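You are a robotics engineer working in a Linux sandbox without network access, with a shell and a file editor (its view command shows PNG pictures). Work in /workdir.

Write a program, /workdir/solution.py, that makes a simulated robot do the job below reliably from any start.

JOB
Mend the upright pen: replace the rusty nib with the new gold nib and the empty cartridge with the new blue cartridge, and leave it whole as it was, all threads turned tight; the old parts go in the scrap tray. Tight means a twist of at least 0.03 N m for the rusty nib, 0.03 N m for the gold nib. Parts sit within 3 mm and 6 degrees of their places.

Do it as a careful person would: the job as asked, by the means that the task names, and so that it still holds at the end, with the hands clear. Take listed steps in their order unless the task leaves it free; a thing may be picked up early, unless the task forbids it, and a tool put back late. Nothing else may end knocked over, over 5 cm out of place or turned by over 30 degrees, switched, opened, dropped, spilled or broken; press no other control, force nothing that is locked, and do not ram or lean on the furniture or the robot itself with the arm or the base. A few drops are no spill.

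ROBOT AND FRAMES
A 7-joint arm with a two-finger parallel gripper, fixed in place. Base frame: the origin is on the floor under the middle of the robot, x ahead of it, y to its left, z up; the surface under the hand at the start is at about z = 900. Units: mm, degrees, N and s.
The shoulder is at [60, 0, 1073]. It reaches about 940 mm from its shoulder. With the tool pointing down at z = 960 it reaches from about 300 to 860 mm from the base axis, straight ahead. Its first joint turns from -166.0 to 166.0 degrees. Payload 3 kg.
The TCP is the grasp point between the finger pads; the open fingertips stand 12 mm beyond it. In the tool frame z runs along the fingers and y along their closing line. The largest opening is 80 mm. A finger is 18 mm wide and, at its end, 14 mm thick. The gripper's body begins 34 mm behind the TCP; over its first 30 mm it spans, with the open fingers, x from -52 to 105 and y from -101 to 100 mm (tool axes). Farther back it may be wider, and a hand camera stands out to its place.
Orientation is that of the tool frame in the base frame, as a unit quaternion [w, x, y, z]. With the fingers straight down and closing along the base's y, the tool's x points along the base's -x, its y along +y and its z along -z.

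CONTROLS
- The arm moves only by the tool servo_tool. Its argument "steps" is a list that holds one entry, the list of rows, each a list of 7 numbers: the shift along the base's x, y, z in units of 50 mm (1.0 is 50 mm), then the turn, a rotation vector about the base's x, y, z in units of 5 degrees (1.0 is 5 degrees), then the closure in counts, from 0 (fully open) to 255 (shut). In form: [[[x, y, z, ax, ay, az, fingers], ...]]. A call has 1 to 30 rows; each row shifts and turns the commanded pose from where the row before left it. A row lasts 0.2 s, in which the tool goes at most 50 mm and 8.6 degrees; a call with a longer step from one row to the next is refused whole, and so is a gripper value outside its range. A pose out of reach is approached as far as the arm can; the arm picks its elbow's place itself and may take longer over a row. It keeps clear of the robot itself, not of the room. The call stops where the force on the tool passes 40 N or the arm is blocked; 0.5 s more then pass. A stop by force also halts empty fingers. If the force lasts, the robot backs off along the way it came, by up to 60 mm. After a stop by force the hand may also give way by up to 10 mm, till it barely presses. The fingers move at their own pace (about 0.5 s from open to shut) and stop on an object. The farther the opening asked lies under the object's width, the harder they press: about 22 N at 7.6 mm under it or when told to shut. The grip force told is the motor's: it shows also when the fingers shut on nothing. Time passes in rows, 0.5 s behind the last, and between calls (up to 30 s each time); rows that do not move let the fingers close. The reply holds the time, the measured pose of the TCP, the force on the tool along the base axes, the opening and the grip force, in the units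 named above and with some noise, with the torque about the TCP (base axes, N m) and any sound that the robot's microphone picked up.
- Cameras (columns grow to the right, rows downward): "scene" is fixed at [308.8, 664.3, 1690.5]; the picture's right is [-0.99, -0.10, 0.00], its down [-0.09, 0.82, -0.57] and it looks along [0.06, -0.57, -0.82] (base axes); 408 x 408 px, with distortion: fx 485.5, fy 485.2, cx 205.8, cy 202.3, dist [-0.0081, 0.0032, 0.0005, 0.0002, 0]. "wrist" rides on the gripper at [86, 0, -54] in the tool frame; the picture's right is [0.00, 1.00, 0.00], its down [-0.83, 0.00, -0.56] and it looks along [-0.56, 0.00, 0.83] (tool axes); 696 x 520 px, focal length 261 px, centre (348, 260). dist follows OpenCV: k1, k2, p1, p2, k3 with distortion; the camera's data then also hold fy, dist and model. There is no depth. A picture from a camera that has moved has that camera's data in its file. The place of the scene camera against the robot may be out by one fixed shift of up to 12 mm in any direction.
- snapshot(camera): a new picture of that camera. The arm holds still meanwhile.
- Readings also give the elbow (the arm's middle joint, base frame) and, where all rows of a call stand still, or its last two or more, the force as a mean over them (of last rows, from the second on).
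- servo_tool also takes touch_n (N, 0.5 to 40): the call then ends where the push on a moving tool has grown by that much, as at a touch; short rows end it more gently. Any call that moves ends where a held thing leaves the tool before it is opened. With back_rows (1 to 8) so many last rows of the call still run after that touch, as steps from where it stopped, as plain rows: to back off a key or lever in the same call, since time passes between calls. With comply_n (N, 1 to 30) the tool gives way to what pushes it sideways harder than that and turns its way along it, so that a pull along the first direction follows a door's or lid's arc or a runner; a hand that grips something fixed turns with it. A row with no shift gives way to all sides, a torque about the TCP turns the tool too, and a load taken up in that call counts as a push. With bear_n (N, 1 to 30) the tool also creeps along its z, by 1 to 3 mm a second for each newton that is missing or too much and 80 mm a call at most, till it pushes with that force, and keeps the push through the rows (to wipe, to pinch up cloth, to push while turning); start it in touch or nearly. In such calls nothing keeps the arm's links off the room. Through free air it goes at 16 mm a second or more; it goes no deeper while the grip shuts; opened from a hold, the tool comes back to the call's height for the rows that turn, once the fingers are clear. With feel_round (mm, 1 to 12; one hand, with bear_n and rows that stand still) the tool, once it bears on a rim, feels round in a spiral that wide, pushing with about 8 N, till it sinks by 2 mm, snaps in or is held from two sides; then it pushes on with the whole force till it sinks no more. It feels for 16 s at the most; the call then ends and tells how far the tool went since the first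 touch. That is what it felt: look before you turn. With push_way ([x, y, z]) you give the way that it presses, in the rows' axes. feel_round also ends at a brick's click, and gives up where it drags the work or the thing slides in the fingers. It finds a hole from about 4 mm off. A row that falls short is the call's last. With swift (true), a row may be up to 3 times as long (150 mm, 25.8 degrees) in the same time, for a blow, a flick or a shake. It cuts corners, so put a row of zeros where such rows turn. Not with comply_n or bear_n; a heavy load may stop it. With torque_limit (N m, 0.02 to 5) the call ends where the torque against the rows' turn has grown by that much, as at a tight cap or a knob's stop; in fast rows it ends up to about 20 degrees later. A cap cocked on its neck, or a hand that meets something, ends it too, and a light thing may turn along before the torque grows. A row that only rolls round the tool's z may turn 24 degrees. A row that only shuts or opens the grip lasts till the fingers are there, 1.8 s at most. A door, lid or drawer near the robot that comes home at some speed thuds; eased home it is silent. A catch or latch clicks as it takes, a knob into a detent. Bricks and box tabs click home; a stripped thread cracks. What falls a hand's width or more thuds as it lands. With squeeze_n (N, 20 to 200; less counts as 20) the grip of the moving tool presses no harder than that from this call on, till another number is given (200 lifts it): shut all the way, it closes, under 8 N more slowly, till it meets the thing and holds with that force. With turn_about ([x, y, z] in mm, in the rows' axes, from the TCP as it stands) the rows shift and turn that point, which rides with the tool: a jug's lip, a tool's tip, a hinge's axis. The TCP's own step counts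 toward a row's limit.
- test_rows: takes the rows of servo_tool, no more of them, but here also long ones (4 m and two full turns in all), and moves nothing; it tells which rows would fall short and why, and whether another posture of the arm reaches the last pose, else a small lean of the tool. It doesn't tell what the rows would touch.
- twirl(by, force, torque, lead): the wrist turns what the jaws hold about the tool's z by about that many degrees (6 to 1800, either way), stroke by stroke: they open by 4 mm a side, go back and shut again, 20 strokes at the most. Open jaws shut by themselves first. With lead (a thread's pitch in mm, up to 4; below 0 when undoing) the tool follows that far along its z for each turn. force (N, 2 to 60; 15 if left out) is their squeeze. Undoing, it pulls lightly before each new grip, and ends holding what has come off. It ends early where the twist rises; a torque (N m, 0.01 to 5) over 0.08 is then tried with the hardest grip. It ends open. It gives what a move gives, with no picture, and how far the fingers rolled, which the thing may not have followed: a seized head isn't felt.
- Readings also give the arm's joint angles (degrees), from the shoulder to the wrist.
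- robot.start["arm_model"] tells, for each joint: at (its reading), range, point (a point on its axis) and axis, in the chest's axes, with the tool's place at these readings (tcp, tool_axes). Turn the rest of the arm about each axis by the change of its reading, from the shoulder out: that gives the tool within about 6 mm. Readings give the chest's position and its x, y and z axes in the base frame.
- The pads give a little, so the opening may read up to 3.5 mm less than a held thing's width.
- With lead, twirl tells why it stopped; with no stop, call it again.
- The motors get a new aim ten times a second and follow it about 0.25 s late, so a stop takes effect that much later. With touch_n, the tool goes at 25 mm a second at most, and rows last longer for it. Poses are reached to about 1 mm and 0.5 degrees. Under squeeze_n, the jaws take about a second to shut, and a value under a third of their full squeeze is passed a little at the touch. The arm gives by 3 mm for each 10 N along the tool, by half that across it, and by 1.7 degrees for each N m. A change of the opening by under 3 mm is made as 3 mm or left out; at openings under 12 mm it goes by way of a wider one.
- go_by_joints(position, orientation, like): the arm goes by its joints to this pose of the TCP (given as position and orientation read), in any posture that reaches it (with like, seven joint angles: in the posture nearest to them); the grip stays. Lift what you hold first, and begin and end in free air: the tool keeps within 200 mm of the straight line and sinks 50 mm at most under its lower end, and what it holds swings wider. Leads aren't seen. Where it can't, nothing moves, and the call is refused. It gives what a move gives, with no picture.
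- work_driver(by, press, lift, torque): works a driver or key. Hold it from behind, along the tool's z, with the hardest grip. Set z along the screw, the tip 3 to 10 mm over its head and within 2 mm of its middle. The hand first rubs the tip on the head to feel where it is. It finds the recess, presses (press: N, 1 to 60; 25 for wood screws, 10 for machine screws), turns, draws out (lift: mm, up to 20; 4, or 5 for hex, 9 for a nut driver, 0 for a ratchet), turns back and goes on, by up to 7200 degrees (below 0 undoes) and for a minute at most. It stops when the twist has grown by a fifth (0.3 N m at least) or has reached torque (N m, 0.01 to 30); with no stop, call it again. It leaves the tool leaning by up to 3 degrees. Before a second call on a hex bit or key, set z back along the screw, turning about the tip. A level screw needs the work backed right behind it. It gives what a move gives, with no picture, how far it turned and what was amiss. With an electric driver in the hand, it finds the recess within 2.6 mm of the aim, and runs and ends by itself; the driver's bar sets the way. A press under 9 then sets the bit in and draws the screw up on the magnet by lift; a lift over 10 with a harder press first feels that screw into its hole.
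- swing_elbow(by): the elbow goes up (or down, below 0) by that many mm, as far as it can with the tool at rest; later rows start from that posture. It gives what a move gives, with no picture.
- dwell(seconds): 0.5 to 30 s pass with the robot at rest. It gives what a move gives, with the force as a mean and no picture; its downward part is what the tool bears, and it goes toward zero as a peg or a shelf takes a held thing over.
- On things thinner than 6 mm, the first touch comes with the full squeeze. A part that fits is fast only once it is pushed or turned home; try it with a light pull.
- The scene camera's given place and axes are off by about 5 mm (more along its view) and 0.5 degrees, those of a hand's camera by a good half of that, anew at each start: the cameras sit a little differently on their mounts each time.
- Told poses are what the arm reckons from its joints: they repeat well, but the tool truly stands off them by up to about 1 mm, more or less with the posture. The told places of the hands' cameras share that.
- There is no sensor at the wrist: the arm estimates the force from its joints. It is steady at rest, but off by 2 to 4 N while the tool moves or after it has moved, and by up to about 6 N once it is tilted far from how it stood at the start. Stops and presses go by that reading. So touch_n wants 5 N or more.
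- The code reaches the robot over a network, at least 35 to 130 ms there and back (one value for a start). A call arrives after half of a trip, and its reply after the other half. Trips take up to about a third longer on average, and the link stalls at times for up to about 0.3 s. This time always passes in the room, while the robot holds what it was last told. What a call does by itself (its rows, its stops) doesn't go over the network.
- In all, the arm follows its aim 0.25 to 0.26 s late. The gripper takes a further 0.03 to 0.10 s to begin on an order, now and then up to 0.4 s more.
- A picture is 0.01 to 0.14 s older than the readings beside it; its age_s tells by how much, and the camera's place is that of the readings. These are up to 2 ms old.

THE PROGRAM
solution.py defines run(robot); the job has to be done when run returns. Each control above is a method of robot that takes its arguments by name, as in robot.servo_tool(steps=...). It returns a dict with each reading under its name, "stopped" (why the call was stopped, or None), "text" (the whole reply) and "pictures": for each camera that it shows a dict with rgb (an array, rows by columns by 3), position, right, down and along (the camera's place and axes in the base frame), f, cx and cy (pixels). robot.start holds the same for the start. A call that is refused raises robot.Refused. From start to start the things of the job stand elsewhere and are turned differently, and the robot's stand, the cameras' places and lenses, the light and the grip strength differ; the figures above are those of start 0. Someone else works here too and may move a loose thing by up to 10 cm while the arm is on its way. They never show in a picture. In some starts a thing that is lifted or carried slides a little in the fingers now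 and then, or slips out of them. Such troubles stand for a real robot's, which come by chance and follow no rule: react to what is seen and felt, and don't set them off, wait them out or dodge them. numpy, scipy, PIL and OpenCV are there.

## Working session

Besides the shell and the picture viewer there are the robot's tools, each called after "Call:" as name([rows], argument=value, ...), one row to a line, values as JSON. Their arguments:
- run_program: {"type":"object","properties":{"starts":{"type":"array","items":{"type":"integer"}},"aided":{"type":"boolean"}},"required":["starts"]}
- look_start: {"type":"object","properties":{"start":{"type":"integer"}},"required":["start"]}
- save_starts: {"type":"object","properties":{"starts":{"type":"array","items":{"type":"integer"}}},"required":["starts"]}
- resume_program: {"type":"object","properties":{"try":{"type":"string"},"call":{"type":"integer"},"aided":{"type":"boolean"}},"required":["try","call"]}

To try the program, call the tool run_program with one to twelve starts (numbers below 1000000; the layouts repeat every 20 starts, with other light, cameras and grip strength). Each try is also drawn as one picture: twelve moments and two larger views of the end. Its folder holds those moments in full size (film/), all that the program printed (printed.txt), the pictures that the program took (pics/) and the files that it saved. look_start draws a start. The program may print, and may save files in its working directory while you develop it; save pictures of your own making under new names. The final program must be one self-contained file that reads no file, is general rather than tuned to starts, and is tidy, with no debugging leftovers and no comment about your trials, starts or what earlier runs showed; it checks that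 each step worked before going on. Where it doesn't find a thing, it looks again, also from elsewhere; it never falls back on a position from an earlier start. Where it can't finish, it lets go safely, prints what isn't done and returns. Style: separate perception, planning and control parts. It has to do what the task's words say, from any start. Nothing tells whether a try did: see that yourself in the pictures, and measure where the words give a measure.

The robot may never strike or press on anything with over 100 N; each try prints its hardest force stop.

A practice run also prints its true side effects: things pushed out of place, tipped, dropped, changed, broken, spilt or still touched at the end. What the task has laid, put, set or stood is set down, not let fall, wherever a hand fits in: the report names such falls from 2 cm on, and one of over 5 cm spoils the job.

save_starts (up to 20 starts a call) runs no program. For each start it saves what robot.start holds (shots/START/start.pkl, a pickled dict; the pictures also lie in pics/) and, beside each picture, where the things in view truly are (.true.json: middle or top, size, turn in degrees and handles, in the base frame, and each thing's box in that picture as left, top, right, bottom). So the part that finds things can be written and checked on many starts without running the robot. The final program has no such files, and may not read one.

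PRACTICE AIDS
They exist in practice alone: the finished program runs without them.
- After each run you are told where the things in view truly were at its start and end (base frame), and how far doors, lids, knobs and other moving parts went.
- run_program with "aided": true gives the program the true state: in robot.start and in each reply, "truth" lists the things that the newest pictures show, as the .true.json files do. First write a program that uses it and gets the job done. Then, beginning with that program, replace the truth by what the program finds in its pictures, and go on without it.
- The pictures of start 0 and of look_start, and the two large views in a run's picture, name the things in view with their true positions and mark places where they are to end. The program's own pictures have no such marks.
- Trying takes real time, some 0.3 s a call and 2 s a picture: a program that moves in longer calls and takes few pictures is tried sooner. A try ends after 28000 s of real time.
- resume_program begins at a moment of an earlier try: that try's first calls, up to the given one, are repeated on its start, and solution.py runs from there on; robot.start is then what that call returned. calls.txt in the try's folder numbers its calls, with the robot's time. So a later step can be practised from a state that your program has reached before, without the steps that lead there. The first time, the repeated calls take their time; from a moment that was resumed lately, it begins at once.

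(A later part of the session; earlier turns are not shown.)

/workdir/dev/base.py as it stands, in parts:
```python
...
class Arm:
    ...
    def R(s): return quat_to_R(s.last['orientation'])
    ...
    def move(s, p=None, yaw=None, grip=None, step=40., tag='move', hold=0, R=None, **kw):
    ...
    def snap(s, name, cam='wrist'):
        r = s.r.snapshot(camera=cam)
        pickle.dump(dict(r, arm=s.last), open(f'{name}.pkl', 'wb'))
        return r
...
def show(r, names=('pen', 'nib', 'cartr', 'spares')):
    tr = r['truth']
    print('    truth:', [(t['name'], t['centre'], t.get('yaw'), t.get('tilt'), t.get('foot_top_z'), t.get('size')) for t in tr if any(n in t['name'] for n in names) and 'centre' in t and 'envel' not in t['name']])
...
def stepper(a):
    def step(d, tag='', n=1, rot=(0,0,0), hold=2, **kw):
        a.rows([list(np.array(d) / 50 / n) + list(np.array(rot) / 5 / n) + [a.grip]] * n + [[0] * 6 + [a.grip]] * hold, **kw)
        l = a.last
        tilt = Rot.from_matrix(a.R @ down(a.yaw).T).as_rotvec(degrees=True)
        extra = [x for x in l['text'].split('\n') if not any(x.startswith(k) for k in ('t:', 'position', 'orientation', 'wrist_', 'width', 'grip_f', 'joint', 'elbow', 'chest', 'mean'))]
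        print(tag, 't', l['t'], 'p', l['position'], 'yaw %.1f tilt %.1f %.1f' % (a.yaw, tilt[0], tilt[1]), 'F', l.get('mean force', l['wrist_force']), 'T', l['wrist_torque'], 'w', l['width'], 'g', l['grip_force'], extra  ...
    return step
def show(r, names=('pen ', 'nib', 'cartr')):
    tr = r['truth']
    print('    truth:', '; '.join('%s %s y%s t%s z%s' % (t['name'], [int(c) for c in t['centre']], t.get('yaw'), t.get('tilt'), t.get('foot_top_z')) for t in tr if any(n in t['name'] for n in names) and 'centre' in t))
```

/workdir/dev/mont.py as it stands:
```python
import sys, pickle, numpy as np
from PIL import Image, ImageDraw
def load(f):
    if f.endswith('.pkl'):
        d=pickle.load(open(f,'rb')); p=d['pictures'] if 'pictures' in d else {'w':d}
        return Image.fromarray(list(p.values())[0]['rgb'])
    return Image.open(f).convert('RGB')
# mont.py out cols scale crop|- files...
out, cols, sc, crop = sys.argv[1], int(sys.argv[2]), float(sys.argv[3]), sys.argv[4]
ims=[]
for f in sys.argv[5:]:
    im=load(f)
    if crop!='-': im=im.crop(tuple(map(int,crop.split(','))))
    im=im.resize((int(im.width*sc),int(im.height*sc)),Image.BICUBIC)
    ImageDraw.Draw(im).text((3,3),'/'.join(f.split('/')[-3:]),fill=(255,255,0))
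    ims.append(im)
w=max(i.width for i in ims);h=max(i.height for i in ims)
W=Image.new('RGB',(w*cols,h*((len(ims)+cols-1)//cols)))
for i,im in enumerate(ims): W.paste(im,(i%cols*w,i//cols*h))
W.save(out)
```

Call:
resume_program(try="002_start0", call=18, aided=true)

```text
start 0: the program ran to its end; ended at 54 s after 22 calls; force stops 0; side effects: none; picture: runs/009_start0/film.png
truly, at the start (base frame, mm): blue cartridge middle [434.0, 422.0, 941.0], turned -104.0 degrees; gold nib middle [445.0, 466.0, 957.0], turned -104.0 degrees; pen cap middle [419.0, 260.0, 1017.0], turned -90.0 degrees; scrap tray top [420.0, 110.0, 904.0], turned -90.0 degrees; hot foil press lever middle [793.0, 23.0, 1222.0], turned to -0.0 degrees (shut 0.0, open 65.0); blank jotter middle [600.0, -35.0, 903.0], turned -91.0 degrees; hot foil press ram middle [805.0, 130.0, 1086.0], slid to -0.0 (shut 0.0, open 36.0); scrap tray middle [420.0, 110.0, 909.0], turned -90.0 degrees; hot foil press die middle [805.0, 130.0, 969.0], slid to -0.0 (shut 0.0, open 18.0); padded envelope middle [575.0, -195.0, 903.0], turned -88.0 degrees; padded envelope middle [675.0, -195.0, 903.0], turned -87.0 degrees; hot foil press table middle [798.0, 130.0, 921.0], slid to 0.0 (shut 0.0, open 130.0); pen barrel middle [420.0, 260.0, 943.0], turned -90.0 degrees; wax melter power switch middle [833.0, -197.0, 976.0], turned to -45.0 degrees (shut -45.0, open 45.0); blank jotter middle [600.0, 345.0, 903.0], turned -94.0 degrees; hot foil press power switch middle [820.0, 320.0, 986.0], turned to -45.0 degrees (shut -45.0, open 45.0)
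truly, at the end (base frame, mm): blue cartridge middle [434.0, 422.0, 941.0], turned -104.0 degrees; gold nib middle [445.0, 466.0, 957.0], turned -104.0 degrees; pen cap middle [482.0, 342.0, 908.0], turned 167.0 degrees; rusty nib middle [420.0, 260.0, 1008.0], turned -93.0 degrees; scrap tray top [420.0, 110.0, 904.0], turned -90.0 degrees; pen barrel middle [420.0, 260.0, 943.0], turned -93.0 degrees; scrap tray middle [420.0, 110.0, 909.0], turned -90.0 degrees; spares block middle [434.0, 422.0, 915.0], turned -104.0 degrees; blank jotter middle [600.0, 345.0, 903.0], turned -94.0 degrees; maker bench drawer one middle [447.0, 235.0, 750.0], slid to 0.0 (shut 0.0, open 331.0); blank jotter middle [600.0, 450.0, 903.0], turned -87.0 degrees; blank jotter middle [600.0, -35.0, 903.0], turned -91.0 degrees; hot foil press die middle [805.0, 130.0, 969.0], slid to -0.0 (shut 0.0, open 18.0); hot foil press table middle [798.0, 130.0, 921.0], slid to 0.0 (shut 0.0, open 130.0); maker bench drawer two middle [447.0, 235.0, 604.0], slid to 0.0 (shut 0.0, open 331.0)
truly, parts that move: hot foil press lever turns from 0 (shut) to 65 (open) degrees: -0 at the start, -0 to -0 on the way, -0 at the end; hot foil press ram slides from 0 (shut) to 36 (open) mm: -0 at the start, -0 to -0 on the way, -0 at the end; hot foil press die slides from 0 (shut) to 18 (open) mm: -0 at the start, -0 to -0 on the way, -0 at the end; hot foil press table slides from 0 (shut) to 130 (open) mm: 0 at the start, 0 to 0 on the way, 0 at the end; wax melter power switch turns from -45 (shut) to 45 (open) degrees: -45 at the start, -45 to -45 on the way, -45 at the end; hot foil press power switch turns from -45 (shut) to 45 (open) degrees: -45 at the start, -45 to -45 on the way, -45 at the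 end; maker bench drawer one slides from 0 (shut) to 331 (open) mm: 0 at the start, 0 to 0 on the way, 0 at the end; maker bench drawer two slides from 0 (shut) to 331 (open) mm: 0 at the start, 0 to 0 on the way, 0 at the end
423.0, 378.8, 979.7] yaw -0.2 tilt 0.1 -0.0 F [0.4, 0.1, 1.4] T [-0.06, -0.09, 0.17] w 17.5 g 22.0 ["stopped in row 8: the force on the tool changed by as much as was asked; the commanded pose now lies on the row's line, as far along as the tool got"]
    truth: blue cartridge [434, 422, 941] y-104.0 t0 z[905.0, 977.0]; gold nib [445, 466, 957] y-104.0 t0 z[925.0, 990.0]; pen cap [421, 379, 967] y-90.0 t1 z[930.0, 1004.0]; rusty nib [420, 260, 1008] y-93.0 t0 z[975.0, 1040.0]; pen barrel [420, 260, 943] y-93.0 t0 z[906.0, 980.0]
move t 41.9 p [423.0, 378.8, 979.7] yaw -0.2 q [0.0, 0.002, 1.0, 0.001] F [0.3, 0.2, 1.1] T [-0.03, -0.07, 0.16] w 33.3 g 0.0 stop None
move t 43.8 p [423.1, 378.6, 1099.4] yaw -0.2 q [0.0, 0.002, 1.0, 0.001] F [-0.6, 0.5, -0.5] T [-0.26, -0.15, 0.1] w 33.3 g 0.1 stop None
    truth: blue cartridge [434, 422, 941] y-104.0 t0 z[905.0, 977.0]; gold nib [445, 466, 957] y-104.0 t0 z[925.0, 990.0]; pen cap [482, 342, 908] y167.0 t90 z[895.0, 921.0]; rusty nib [420, 260, 1008] y-93.0 t0 z[975.0, 1040.0]; pen barrel [420, 260, 943] y-93.0 t0 z[906.0, 980.0]
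move t 45.8 p [419.2, 259.8, 1075.4] yaw -0.2 q [0.001, 0.002, 1.0, -0.002] F [-0.1, 0.4, 0.0] T [-0.09, -0.04, 0.13] w 33.3 g 0.1 stop None
    truth: blue cartridge [434, 422, 941] y-104.0 t0 z[905.0, 977.0]; gold nib [445, 466, 957] y-104.0 t0 z[925.0, 990.0]; pen cap [482, 342, 908] y167.0 t90 z[895.0, 921.0]; rusty nib [420, 260, 1008] y-93.0 t0 z[975.0, 1040.0]; pen barrel [420, 260, 943] y-93.0 t0 z[906.0, 980.0]
move t 47.3 p [419.8, 259.7, 1015.2] yaw 0.3 q [-0.001, -0.003, 1.0, 0.001] F [0.6, -0.2, -1.2] T [0.03, 0.07, 0.06] w 33.3 g 0.1 stop None
    truth: blue cartridge [434, 422, 941] y-104.0 t0 z[905.0, 977.0]; gold nib [445, 466, 957] y-104.0 t0 z[925.0, 990.0]; pen cap [482, 342, 908] y167.0 t90 z[895.0, 921.0]; rusty nib [420, 260, 1008] y-93.0 t0 z[975.0, 1040.0]; pen barrel [420, 260, 943] y-93.0 t0 z[906.0, 980.0]
move t 50.8 p [419.6, 260.3, 1015.0] yaw 90.0 q [0.0, -0.707, 0.707, 0.0] F [0.5, -0.5, 0.4] T [0.03, -0.02, -0.02] w 33.3 g 0.1 stop None
    truth: blue cartridge [434, 422, 941] y-104.0 t0 z[905.0, 977.0]; gold nib [445, 466, 957] y-104.0 t0 z[925.0, 990.0]; pen cap [482, 342, 908] y167.0 t90 z[895.0, 921.0]; rusty nib [420, 260, 1008] y-93.0 t0 z[975.0, 1040.0]; pen barrel [420, 260, 943] y-93.0 t0 z[906.0, 980.0]
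move t 54.3 p [419.9, 260.0, 1014.8] yaw -0.2 q [-0.002, 0.002, 1.0, 0.0] F [-0.8, 0.7, -0.6] T [-0.1, -0.15, 0.04] w 33.3 g 0.0 stop None
```

```bash
cd /workdir; R=runs/009_start0; head -12 $R/printed.txt; python3 dev/mont.py /tmp/a.png 4 2.2 240,80,460,470 $R/d0.pkl $R/d2.pkl $R/d3.pkl $R/d4.pkl $R/d5.pkl $R/n0.pkl $R/n1.pkl $R/n2.pkl
```

```text
lean t 26.3 p [420.7, 267.7, 1030.3] yaw -0.2 tilt -4.9 0.1 F [0.31, -9.41, 2.52] T [0.24, -0.02, 0.03] w 17.2 g 21.7 
pull t 27.9 p [420.6, 270.7, 1040.6] yaw 0.2 tilt -5.8 0.2 F [0.26, -6.58, -1.38] T [-0.21, -0.03, -0.08] w 17.2 g 22.4 ['heard: pop']
    truth: blue cartridge [434, 422, 941] y-104.0 t0 z[905.0, 977.0]; gold nib [445, 466, 957] y-104.0 t0 z[925.0, 990.0]; pen cap [419, 269, 1028] y-90.0 t7 z[990.0, 1066.0]; rusty nib [420, 266, 1009] y-91.0 t4 z[976.0, 1042.0]; pen barrel [420, 261, 945] y-91.0 t4 z[907.0, 982.0]
move t 29.9 p [420.3, 263.1, 1046.2] yaw -0.1 q [0.002, 0.001, 1.0, 0.005] F [0.9, -0.4, 0.1] T [-0.01, 0.12, 0.01] w 17.2 g 21.9 stop None
    truth: blue cartridge [434, 422, 941] y-104.0 t0 z[905.0, 977.0]; gold nib [445, 466, 957] y-104.0 t0 z[925.0, 990.0]; pen cap [418, 263, 1034] y-90.0 t0 z[996.0, 1071.0]; rusty nib [420, 262, 1008] y-93.0 t2 z[975.0, 1040.0]; pen barrel [420, 260, 943] y-93.0 t2 z[906.0, 980.0]
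move t 33.2 p [420.2, 259.9, 1110.0] yaw -0.1 q [-0.001, 0.001, 1.0, -0.004] F [0.3, -0.2, -0.4] T [0.04, -0.07, -0.06] w 17.5 g 21.4 stop None
    truth: blue cartridge [434, 422, 941] y-104.0 t0 z[905.0, 977.0]; gold nib [445, 466, 957] y-104.0 t0 z[925.0, 990.0]; pen cap [419, 259, 1097] y-90.0 t1 z[1060.0, 1135.0]; rusty nib [420, 260, 1008] y-93.0 t0 z[975.0, 1040.0]; pen barrel [420, 260, 943] y-93.0 t0 z[906.0, 980.0]
move t 35.5 p [423.5, 377.8, 1110.2] yaw 0.3 q [0.002, -0.003, 1.0, 0.003] F [1.0, -0.5, -1.1] T [0.06, -0.1, 0.15] w 17.5 g 22.2 stop None
move t 37.9 p [422.4, 378.9, 989.4] yaw -0.2 q [0.0, 0.002, 1.0, 0.001] F [0.8, 1.2, 0.6] T [-0.08, 0.0, 0.05] w 17.5 g 21.7 stop None
    truth: blue cartridge [434, 422, 941] y-104.0 t0 z[905.0, 977.0]; gold nib [445, 466, 957] y-104.0 t0 z[925.0, 990.0]; pen cap [421, 378, 976] y-90.0 t1 z[939.0, 1014.0]; rusty nib [420, 260, 1008] y-93.0 t0 z[975.0, 1040.0]; pen barrel [420, 260, 943] y-93.0 t0 z[906.0, 980.0]
park t 40.1 p [423.0, 378.8, 979.7] yaw -0.2 tilt 0.1 -0.0 F [0.4, 0.1, 1.4] T [-0.06, -0.09, 0.17] w 17.5 g 22.0 ["stopped in row 8: the force on the tool changed by as much as was asked; the commanded pose now lies on the row's line, as far along as the tool got"]
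    truth: blue cartridge [434, 422, 941] y-104.0 t0 z[905.0, 977.0]; gold nib [445, 466, 957] y-104.0 t0 z[925.0, 990.0]; pen cap [421, 379, 967] y-90.0 t1 z[930.0, 1004.0]; rusty nib [420, 260, 1008] y-93.0 t0 z[975.0, 1040.0]; pen barrel [420, 260, 943] y-93.0 t0 z[906.0, 980.0]
```

View /tmp/a.png

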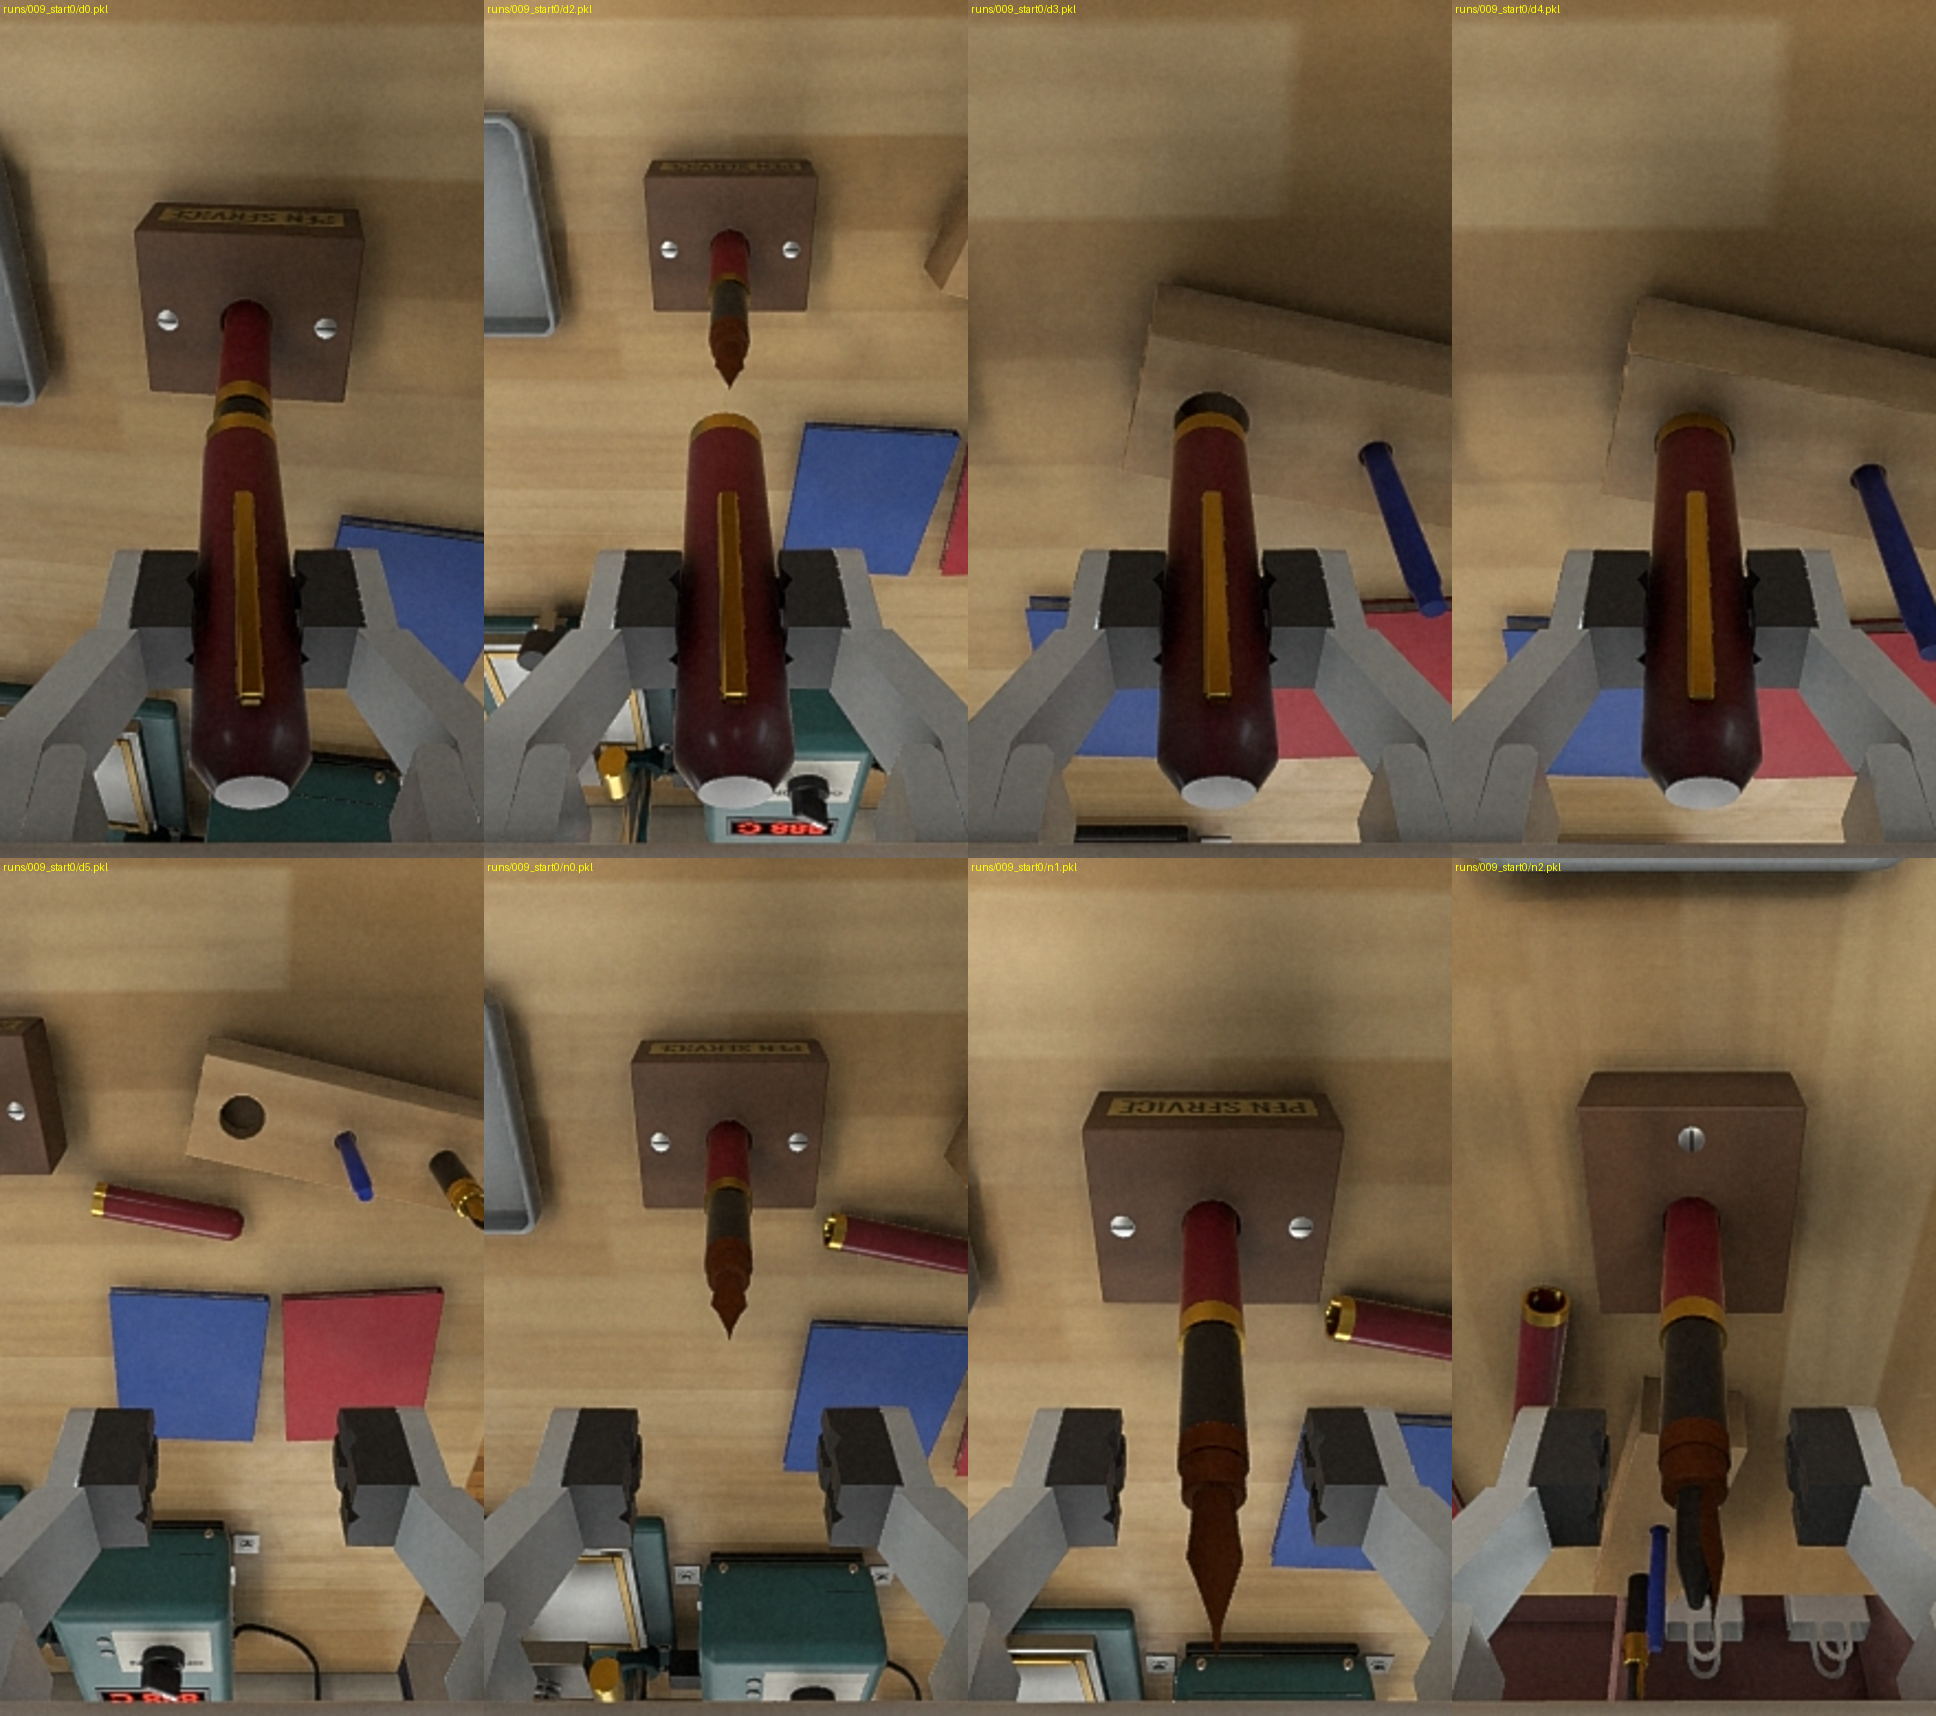

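```bash
cd /workdir; tail -2 runs/009_start0/calls.txt; cat dev/base.py > solution.py; cat >> solution.py <<'EOF'

def run(robot):
    a = Arm(robot); a.grip = 150; step = stepper(a)
    a.move([420, 260, 1008.5], -70, hold=2)
    a.move(grip=255, hold=3); show(a.snap('g0'))
    step([0, 0, 0], 'turn', n=3, rot=(0, 0, 30)); show(a.snap('g1'))
    step([0, 0, 0], 'turn', n=3, rot=(0, 0, -30)); show(a.snap('g2'))
    L = 87.
    lean = 5.5
    # lean along the closing line
    ydir = a.R[:, 1].copy(); ydir[2] = 0
    ax = np.cross([0, 0, 1], ydir)
    step(ydir * L * np.radians(lean), 'lean', n=5, rot=ax * lean); show(a.snap('g3'))
    z = -a.R[:, 2]
    for i in range(8):
        step([0, 0, 0], 'turn', n=2, rot=z * 30); show(a.snap('h%d' % i))
EOF
```

```text
39 50.9 s snapshot
40 54.3 s servo_tool
```

Call:
resume_program(try="009_start0", call=40, aided=true)

```text
start 0: the program ran to its end; ended at 76 s after 25 calls; force stops 0; side effects: pen nib old is still touched; picture: runs/010_start0/film.png
truly, at the start (base frame, mm): blue cartridge middle [434.0, 422.0, 941.0], turned -104.0 degrees; gold nib middle [445.0, 466.0, 957.0], turned -104.0 degrees; pen cap middle [419.0, 260.0, 1017.0], turned -90.0 degrees; scrap tray top [420.0, 110.0, 904.0], turned -90.0 degrees; hot foil press lever middle [793.0, 23.0, 1222.0], turned to -0.0 degrees (shut 0.0, open 65.0); blank jotter middle [600.0, -35.0, 903.0], turned -91.0 degrees; hot foil press ram middle [805.0, 130.0, 1086.0], slid to -0.0 (shut 0.0, open 36.0); scrap tray middle [420.0, 110.0, 909.0], turned -90.0 degrees; hot foil press die middle [805.0, 130.0, 969.0], slid to -0.0 (shut 0.0, open 18.0); padded envelope middle [575.0, -195.0, 903.0], turned -88.0 degrees; padded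 envelope middle [675.0, -195.0, 903.0], turned -87.0 degrees; hot foil press table middle [798.0, 130.0, 921.0], slid to 0.0 (shut 0.0, open 130.0); pen barrel middle [420.0, 260.0, 943.0], turned -90.0 degrees; wax melter power switch middle [833.0, -197.0, 976.0], turned to -45.0 degrees (shut -45.0, open 45.0); blank jotter middle [600.0, 345.0, 903.0], turned -94.0 degrees; hot foil press power switch middle [820.0, 320.0, 986.0], turned to -45.0 degrees (shut -45.0, open 45.0)
truly, at the end (base frame, mm): blue cartridge middle [434.0, 422.0, 941.0], turned -104.0 degrees; gold nib middle [445.0, 466.0, 957.0], turned -104.0 degrees; pen cap middle [482.0, 342.0, 908.0], turned 167.0 degrees; rusty nib middle [426.0, 262.0, 1008.0], turned 148.0 degrees; scrap tray top [420.0, 110.0, 904.0], turned -90.0 degrees; pen barrel middle [421.0, 261.0, 943.0], turned -99.0 degrees; scrap tray middle [420.0, 110.0, 909.0], turned -90.0 degrees; spares block middle [434.0, 422.0, 915.0], turned -104.0 degrees; blank jotter middle [600.0, 345.0, 903.0], turned -94.0 degrees; maker bench drawer one middle [447.0, 235.0, 750.0], slid to 0.0 (shut 0.0, open 331.0); blank jotter middle [600.0, 450.0, 903.0], turned -87.0 degrees; blank jotter middle [600.0, -35.0, 903.0], turned -91.0 degrees; hot foil press die middle [805.0, 130.0, 969.0], slid to -0.0 (shut 0.0, open 18.0); hot foil press table middle [798.0, 130.0, 921.0], slid to 0.0 (shut 0.0, open 130.0); maker bench drawer two middle [447.0, 235.0, 604.0], slid to 0.0 (shut 0.0, open 331.0)
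truly, parts that move: hot foil press lever turns from 0 (shut) to 65 (open) degrees: -0 at the start, -0 to -0 on the way, -0 at the end; hot foil press ram slides from 0 (shut) to 36 (open) mm: -0 at the start, -0 to -0 on the way, -0 at the end; hot foil press die slides from 0 (shut) to 18 (open) mm: -0 at the start, -0 to -0 on the way, -0 at the end; hot foil press table slides from 0 (shut) to 130 (open) mm: 0 at the start, 0 to 0 on the way, 0 at the end; wax melter power switch turns from -45 (shut) to 45 (open) degrees: -45 at the start, -45 to -45 on the way, -45 at the end; hot foil press power switch turns from -45 (shut) to 45 (open) degrees: -45 at the start, -45 to -45 on the way, -45 at the end; maker bench drawer one slides from 0 (shut) to 331 (open) mm: 0 at the start, 0 to 0 on the way, 0 at the end; maker bench drawer two slides from 0 (shut) to 331 (open) mm: 0 at the start, 0 to 0 on the way, 0 at the end
-33.0 t4 z[975.0, 1041.0]; pen barrel [421, 261, 943] y-93.0 t4 z[906.0, 981.0]
turn t 68.8 p [426.0, 262.4, 1008.9] yaw 20.1 tilt -2.1 5.6 F [-6.84, -0.04, 1.62] T [-0.3, -0.18, 0.02] w 11.6 g 21.8 
    truth: blue cartridge [434, 422, 941] y-104.0 t0 z[905.0, 977.0]; gold nib [445, 466, 957] y-104.0 t0 z[925.0, 990.0]; pen cap [482, 342, 908] y167.0 t90 z[895.0, 921.0]; rusty nib [425, 262, 1008] y-3.0 t4 z[975.0, 1041.0]; pen barrel [421, 261, 943] y-93.0 t4 z[906.0, 981.0]
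turn t 70.3 p [426.1, 262.4, 1009.0] yaw 50.0 tilt -2.5 5.6 F [-6.54, -2.01, 1.5] T [-0.04, -0.18, -0.02] w 11.6 g 21.5 
    truth: blue cartridge [434, 422, 941] y-104.0 t0 z[905.0, 977.0]; gold nib [445, 466, 957] y-104.0 t0 z[925.0, 990.0]; pen cap [482, 342, 908] y167.0 t90 z[895.0, 921.0]; rusty nib [426, 262, 1008] y27.0 t4 z[975.0, 1041.0]; pen barrel [421, 261, 943] y-93.0 t4 z[906.0, 981.0]
turn t 71.8 p [426.3, 262.5, 1008.9] yaw 80.0 tilt -2.2 5.3 F [-7.67, -4.2, 4.38] T [-0.16, -0.11, 0.17] w 11.6 g 22.1 
    truth: blue cartridge [434, 422, 941] y-104.0 t0 z[905.0, 977.0]; gold nib [445, 466, 957] y-104.0 t0 z[925.0, 990.0]; pen cap [482, 342, 908] y167.0 t90 z[895.0, 921.0]; rusty nib [426, 262, 1008] y57.0 t4 z[975.0, 1041.0]; pen barrel [421, 261, 943] y-94.0 t4 z[906.0, 981.0]
turn t 73.3 p [426.5, 262.4, 1009.0] yaw 109.9 tilt -2.3 5.3 F [-7.97, -2.06, 4.08] T [-0.02, -0.27, 0.07] w 11.9 g 22.5 
    truth: blue cartridge [434, 422, 941] y-104.0 t0 z[905.0, 977.0]; gold nib [445, 466, 957] y-104.0 t0 z[925.0, 990.0]; pen cap [482, 342, 908] y167.0 t90 z[895.0, 921.0]; rusty nib [426, 262, 1008] y87.0 t5 z[975.0, 1041.0]; pen barrel [421, 261, 943] y-95.0 t4 z[906.0, 981.0]
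turn t 74.8 p [426.6, 262.4, 1009.1] yaw 140.2 tilt -2.2 5.1 F [-8.58, -2.12, 3.69] T [-0.1, -0.29, -0.02] w 11.9 g 21.7 
    truth: blue cartridge [434, 422, 941] y-104.0 t0 z[905.0, 977.0]; gold nib [445, 466, 957] y-104.0 t0 z[925.0, 990.0]; pen cap [482, 342, 908] y167.0 t90 z[895.0, 921.0]; rusty nib [426, 262, 1008] y117.0 t5 z[975.0, 1041.0]; pen barrel [421, 261, 943] y-97.0 t4 z[906.0, 981.0]
turn t 76.4 p [426.7, 262.4, 1009.2] yaw 170.2 tilt -2.1 5.2 F [-5.27, -3.83, 3.54] T [-0.05, -0.06, 0.0] w 11.6 g 22.0 
    truth: blue cartridge [434, 422, 941] y-104.0 t0 z[905.0, 977.0]; gold nib [445, 466, 957] y-104.0 t0 z[925.0, 990.0]; pen cap [482, 342, 908] y167.0 t90 z[895.0, 921.0]; rusty nib [426, 262, 1008] y148.0 t4 z[975.0, 1042.0]; pen barrel [421, 261, 943] y-99.0 t4 z[906.0, 981.0]
```

```bash
cd /workdir; R=runs/010_start0; sed 's/blue cartridge[^;]*; gold nib[^;]*; pen cap[^;]*;//' $R/printed.txt
```

```text
move t 57.1 p [420.5, 259.8, 1008.7] yaw -69.8 q [0.002, 0.572, 0.82, -0.001] F [0.1, 0.3, -0.1] T [-0.1, -0.17, 0.0] w 33.3 g 0.1 stop None
move t 58.7 p [420.5, 259.8, 1008.6] yaw -69.8 q [0.002, 0.572, 0.82, -0.001] F [0.1, 0.3, 0.0] T [-0.09, -0.16, 0.0] w 11.6 g 22.1 stop None
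    truth:  rusty nib [420, 260, 1008] y-93.0 t0 z[975.0, 1040.0]; pen barrel [420, 260, 943] y-93.0 t0 z[906.0, 980.0]
turn t 60.4 p [420.2, 259.7, 1008.7] yaw -39.7 tilt -0.0 -0.1 F [0.3, -0.36, 0.69] T [0.09, -0.02, 0.06] w 11.6 g 22.5 
    truth:  rusty nib [420, 260, 1008] y-63.0 t0 z[975.0, 1040.0]; pen barrel [420, 260, 943] y-63.0 t0 z[906.0, 980.0]
turn t 62.1 p [420.2, 259.7, 1008.6] yaw -69.9 tilt -0.1 0.1 F [-0.16, 0.15, 0.27] T [-0.16, -0.04, -0.01] w 11.6 g 21.8 
    truth:  rusty nib [420, 260, 1008] y-93.0 t0 z[975.0, 1040.0]; pen barrel [420, 260, 943] y-93.0 t0 z[906.0, 980.0]
lean t 64.3 p [426.2, 262.9, 1008.6] yaw -69.7 tilt -2.1 5.2 F [-7.11, -2.09, 0.92] T [-0.06, -0.26, 0.05] w 11.6 g 21.9 
    truth:  rusty nib [426, 262, 1008] y-93.0 t5 z[975.0, 1041.0]; pen barrel [421, 261, 943] y-93.0 t4 z[906.0, 981.0]
turn t 65.8 p [426.1, 262.7, 1008.7] yaw -40.0 tilt -2.0 5.1 F [-8.0, -0.25, 1.57] T [-0.27, -0.25, 0.12] w 11.6 g 22.0 
    truth:  rusty nib [426, 262, 1008] y-63.0 t4 z[975.0, 1041.0]; pen barrel [421, 261, 943] y-92.0 t4 z[906.0, 981.0]
turn t 67.3 p [426.0, 262.7, 1008.8] yaw -10.0 tilt -2.4 5.4 F [-6.17, -1.84, 2.24] T [0.01, -0.11, 0.06] w 11.6 g 22.3 
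    truth:  rusty nib [425, 262, 1008] y-33.0 t4 z[975.0, 1041.0]; pen barrel [421, 261, 943] y-93.0 t4 z[906.0, 981.0]
turn t 68.8 p [426.0, 262.4, 1008.9] yaw 20.1 tilt -2.1 5.6 F [-6.84, -0.04, 1.62] T [-0.3, -0.18, 0.02] w 11.6 g 21.8 
    truth:  rusty nib [425, 262, 1008] y-3.0 t4 z[975.0, 1041.0]; pen barrel [421, 261, 943] y-93.0 t4 z[906.0, 981.0]
turn t 70.3 p [426.1, 262.4, 1009.0] yaw 50.0 tilt -2.5 5.6 F [-6.54, -2.01, 1.5] T [-0.04, -0.18, -0.02] w 11.6 g 21.5 
    truth:  rusty nib [426, 262, 1008] y27.0 t4 z[975.0, 1041.0]; pen barrel [421, 261, 943] y-93.0 t4 z[906.0, 981.0]
turn t 71.8 p [426.3, 262.5, 1008.9] yaw 80.0 tilt -2.2 5.3 F [-7.67, -4.2, 4.38] T [-0.16, -0.11, 0.17] w 11.6 g 22.1 
    truth:  rusty nib [426, 262, 1008] y57.0 t4 z[975.0, 1041.0]; pen barrel [421, 261, 943] y-94.0 t4 z[906.0, 981.0]
turn t 73.3 p [426.5, 262.4, 1009.0] yaw 109.9 tilt -2.3 5.3 F [-7.97, -2.06, 4.08] T [-0.02, -0.27, 0.07] w 11.9 g 22.5 
    truth:  rusty nib [426, 262, 1008] y87.0 t5 z[975.0, 1041.0]; pen barrel [421, 261, 943] y-95.0 t4 z[906.0, 981.0]
turn t 74.8 p [426.6, 262.4, 1009.1] yaw 140.2 tilt -2.2 5.1 F [-8.58, -2.12, 3.69] T [-0.1, -0.29, -0.02] w 11.9 g 21.7 
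    truth:  rusty nib [426, 262, 1008] y117.0 t5 z[975.0, 1041.0]; pen barrel [421, 261, 943] y-97.0 t4 z[906.0, 981.0]
turn t 76.4 p [426.7, 262.4, 1009.2] yaw 170.2 tilt -2.1 5.2 F [-5.27, -3.83, 3.54] T [-0.05, -0.06, 0.0] w 11.6 g 22.0 
    truth:  rusty nib [426, 262, 1008] y148.0 t4 z[975.0, 1042.0]; pen barrel [421, 261, 943] y-99.0 t4 z[906.0, 981.0]
```

```bash
cd /workdir; cat >> dev/base.py <<'EOF'
def show(r, names=('barrel', 'rusty', 'empty')):
    tr = r['truth']
    print('    truth:', '; '.join('%s %s y%s t%s z%s' % (t['name'], [int(c) for c in t['centre']], t.get('yaw'), t.get('tilt'), t.get('foot_top_z')) for t in tr if any(n in t['name'] for n in names) and 'centre' in t))
EOF
cat dev/base.py > solution.py; cat >> solution.py <<'EOF'

def run(robot):
    a = Arm(robot); a.grip = 150; step = stepper(a)
    L = 87.; lean = 5.5
    a.move([420, 260, 1008.5], -70, hold=2)
    for k in range(6):
        a.move(grip=255, hold=3)
        ydir = a.R[:, 1].copy(); ydir[2] = 0
        ax = np.cross([0, 0, 1], ydir)
        step(ydir * L * np.radians(lean), 'lean', n=3, rot=ax * lean)
        z = -a.R[:, 2]
        for j in range(2):
            step(z * 0.3, 'turn', n=8, rot=z * 120); show(a.snap('h%d%d' % (k, j)))
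        step(-ydir * L * np.radians(lean), 'unlean', n=3, rot=-ax * lean)
        step([0, 0, 4], 'lift', n=2); show(a.snap('l%d' % k))
        step([0, 0, -4], 'lower', n=2)
        a.move(grip=150, hold=3)
        step([0, 0, 0], 'back', n=12, rot=(0, 0, -240)); show(a.snap('b%d' % k))
EOF
```

```text
(no output)
```

Call:
resume_program(try="009_start0", call=40, aided=true)

```text
start 0: the program ran to its end; ended at 167 s after 79 calls; force stops 0; side effects: none; picture: runs/011_start0/film.png
truly, at the start (base frame, mm): blue cartridge middle [434.0, 422.0, 941.0], turned -104.0 degrees; gold nib middle [445.0, 466.0, 957.0], turned -104.0 degrees; pen cap middle [419.0, 260.0, 1017.0], turned -90.0 degrees; scrap tray top [420.0, 110.0, 904.0], turned -90.0 degrees; hot foil press lever middle [793.0, 23.0, 1222.0], turned to -0.0 degrees (shut 0.0, open 65.0); blank jotter middle [600.0, -35.0, 903.0], turned -91.0 degrees; hot foil press ram middle [805.0, 130.0, 1086.0], slid to -0.0 (shut 0.0, open 36.0); scrap tray middle [420.0, 110.0, 909.0], turned -90.0 degrees; hot foil press die middle [805.0, 130.0, 969.0], slid to -0.0 (shut 0.0, open 18.0); padded envelope middle [575.0, -195.0, 903.0], turned -88.0 degrees; padded envelope middle [675.0, -195.0, 903.0], turned -87.0 degrees; hot foil press table middle [798.0, 130.0, 921.0], slid to 0.0 (shut 0.0, open 130.0); pen barrel middle [420.0, 260.0, 943.0], turned -90.0 degrees; wax melter power switch middle [833.0, -197.0, 976.0], turned to -45.0 degrees (shut -45.0, open 45.0); blank jotter middle [600.0, 345.0, 903.0], turned -94.0 degrees; hot foil press power switch middle [820.0, 320.0, 986.0], turned to -45.0 degrees (shut -45.0, open 45.0)
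truly, at the end (base frame, mm): blue cartridge middle [434.0, 422.0, 941.0], turned -104.0 degrees; gold nib middle [445.0, 466.0, 957.0], turned -104.0 degrees; pen cap middle [482.0, 342.0, 908.0], turned 167.0 degrees; rusty nib middle [420.0, 260.0, 1010.0], turned -33.0 degrees; pen barrel middle [420.0, 260.0, 943.0], turned -112.0 degrees; scrap tray middle [420.0, 110.0, 909.0], turned -90.0 degrees; spares block middle [434.0, 422.0, 915.0], turned -104.0 degrees; blank jotter middle [600.0, 345.0, 903.0], turned -94.0 degrees; maker bench drawer one middle [447.0, 235.0, 750.0], slid to 0.0 (shut 0.0, open 331.0); blank jotter middle [600.0, 450.0, 903.0], turned -87.0 degrees; blank jotter middle [600.0, -35.0, 903.0], turned -91.0 degrees; maker bench drawer two middle [447.0, 235.0, 604.0], slid to 0.0 (shut 0.0, open 331.0); hot foil press die middle [805.0, 130.0, 969.0], slid to -0.0 (shut 0.0, open 18.0); hot foil press table middle [798.0, 130.0, 921.0], slid to 0.0 (shut 0.0, open 130.0)
truly, parts that move: hot foil press lever turns from 0 (shut) to 65 (open) degrees: -0 at the start, -0 to -0 on the way, -0 at the end; hot foil press ram slides from 0 (shut) to 36 (open) mm: -0 at the start, -0 to -0 on the way, -0 at the end; hot foil press die slides from 0 (shut) to 18 (open) mm: -0 at the start, -0 to -0 on the way, -0 at the end; hot foil press table slides from 0 (shut) to 130 (open) mm: 0 at the start, 0 to 0 on the way, 0 at the end; wax melter power switch turns from -45 (shut) to 45 (open) degrees: -45 at the start, -45 to -45 on the way, -45 at the end; hot foil press power switch turns from -45 (shut) to 45 (open) degrees: -45 at the start, -45 to -45 on the way, -45 at the end; maker bench drawer one slides from 0 (shut) to 331 (open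) mm: 0 at the start, 0 to 0 on the way, 0 at the end; maker bench drawer two slides from 0 (shut) to 331 (open) mm: 0 at the start, 0 to 0 on the way, 0 at the end
.9 g 22.3 
lift t 142.0 p [420.4, 260.0, 1012.9] yaw 169.8 tilt 0.5 -0.0 F [-0.2, 0.19, -1.34] T [0.05, -0.03, 0.02] w 11.9 g 22.4 
    truth: rusty nib [419, 260, 1014] y-45.0 t0 z[982.0, 1047.0]; empty cartridge [419, 260, 962] y-113.0 t0 z[926.0, 998.0]; pen barrel [420, 260, 943] y-113.0 t0 z[906.0, 980.0]
lower t 143.5 p [420.3, 260.2, 1009.2] yaw 169.8 tilt 0.5 -0.0 F [-0.11, 0.55, 0.91] T [-0.05, -0.1, 0.18] w 11.9 g 22.1 
move t 145.2 p [420.0, 260.2, 1008.7] yaw 169.8 q [-0.003, 0.996, -0.089, 0.001] F [-0.3, 0.7, 0.9] T [-0.09, -0.07, 0.16] w 33.0 g 0.0 stop None
back t 148.6 p [419.5, 260.3, 1008.3] yaw -70.0 tilt -0.1 0.6 F [0.22, 0.49, 0.38] T [-0.13, -0.11, 0.01] w 33.0 g 0.0 
    truth: rusty nib [420, 260, 1010] y-156.0 t0 z[978.0, 1043.0]; pen barrel [420, 260, 943] y-116.0 t0 z[906.0, 980.0]
move t 150.3 p [419.6, 260.4, 1008.5] yaw -70.0 q [-0.003, 0.574, 0.819, -0.003] F [0.7, 0.7, 1.1] T [-0.07, -0.23, 0.02] w 12.2 g 21.8 stop None
lean t 151.9 p [428.3, 262.5, 1008.6] yaw -70.0 tilt -1.9 5.5 F [-1.27, 1.43, 0.75] T [-0.16, -0.32, 0.14] w 12.2 g 22.1 
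turn t 154.5 p [428.1, 262.8, 1009.1] yaw 50.1 tilt -1.9 5.3 F [-0.02, 0.4, 4.49] T [-0.27, -0.05, 0.08] w 12.2 g 22.5 
    truth: rusty nib [428, 263, 1011] y-35.0 t6 z[977.0, 1044.0]; pen barrel [422, 261, 943] y-103.0 t5 z[905.0, 981.0]
turn t 157.2 p [428.0, 263.1, 1009.1] yaw 170.2 tilt -1.8 5.6 F [0.9, -0.48, 3.56] T [-0.01, -0.1, 0.06] w 12.2 g 21.6 
    truth: rusty nib [427, 263, 1011] y85.0 t7 z[977.0, 1044.0]; pen barrel [422, 261, 943] y-103.0 t4 z[905.0, 981.0]
unlean t 158.9 p [420.3, 259.9, 1009.3] yaw 170.2 tilt 0.3 0.3 F [0.85, -0.08, 4.41] T [0.01, -0.04, 0.07] w 12.2 g 22.1 
lift t 160.3 p [420.2, 260.2, 1012.2] yaw 169.8 tilt 0.3 0.3 F [0.38, -0.5, -0.02] T [-0.08, -0.06, -0.01] w 12.2 g 22.4 
    truth: rusty nib [419, 260, 1014] y85.0 t1 z[981.0, 1047.0]; empty cartridge [419, 260, 962] y-103.0 t0 z[926.0, 998.0]; pen barrel [420, 260, 943] y-103.0 t0 z[906.0, 980.0]
lower t 161.8 p [420.2, 260.0, 1009.2] yaw 169.8 tilt 0.3 0.3 F [0.47, -0.33, 2.09] T [0.01, -0.21, 0.15] w 12.2 g 22.3 
move t 163.4 p [420.4, 260.1, 1008.6] yaw 169.8 q [-0.002, 0.996, -0.089, -0.003] F [0.3, -0.3, 2.0] T [-0.02, -0.19, 0.13] w 33.3 g 0.0 stop None
back t 166.8 p [420.3, 259.9, 1008.3] yaw -70.0 tilt -0.5 -0.2 F [-0.23, -0.2, 1.14] T [0.09, -0.08, 0.01] w 33.3 g 0.1 
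    truth: rusty nib [420, 260, 1010] y-33.0 t0 z[978.0, 1043.0]; pen barrel [420, 260, 943] y-112.0 t0 z[906.0, 980.0]
```

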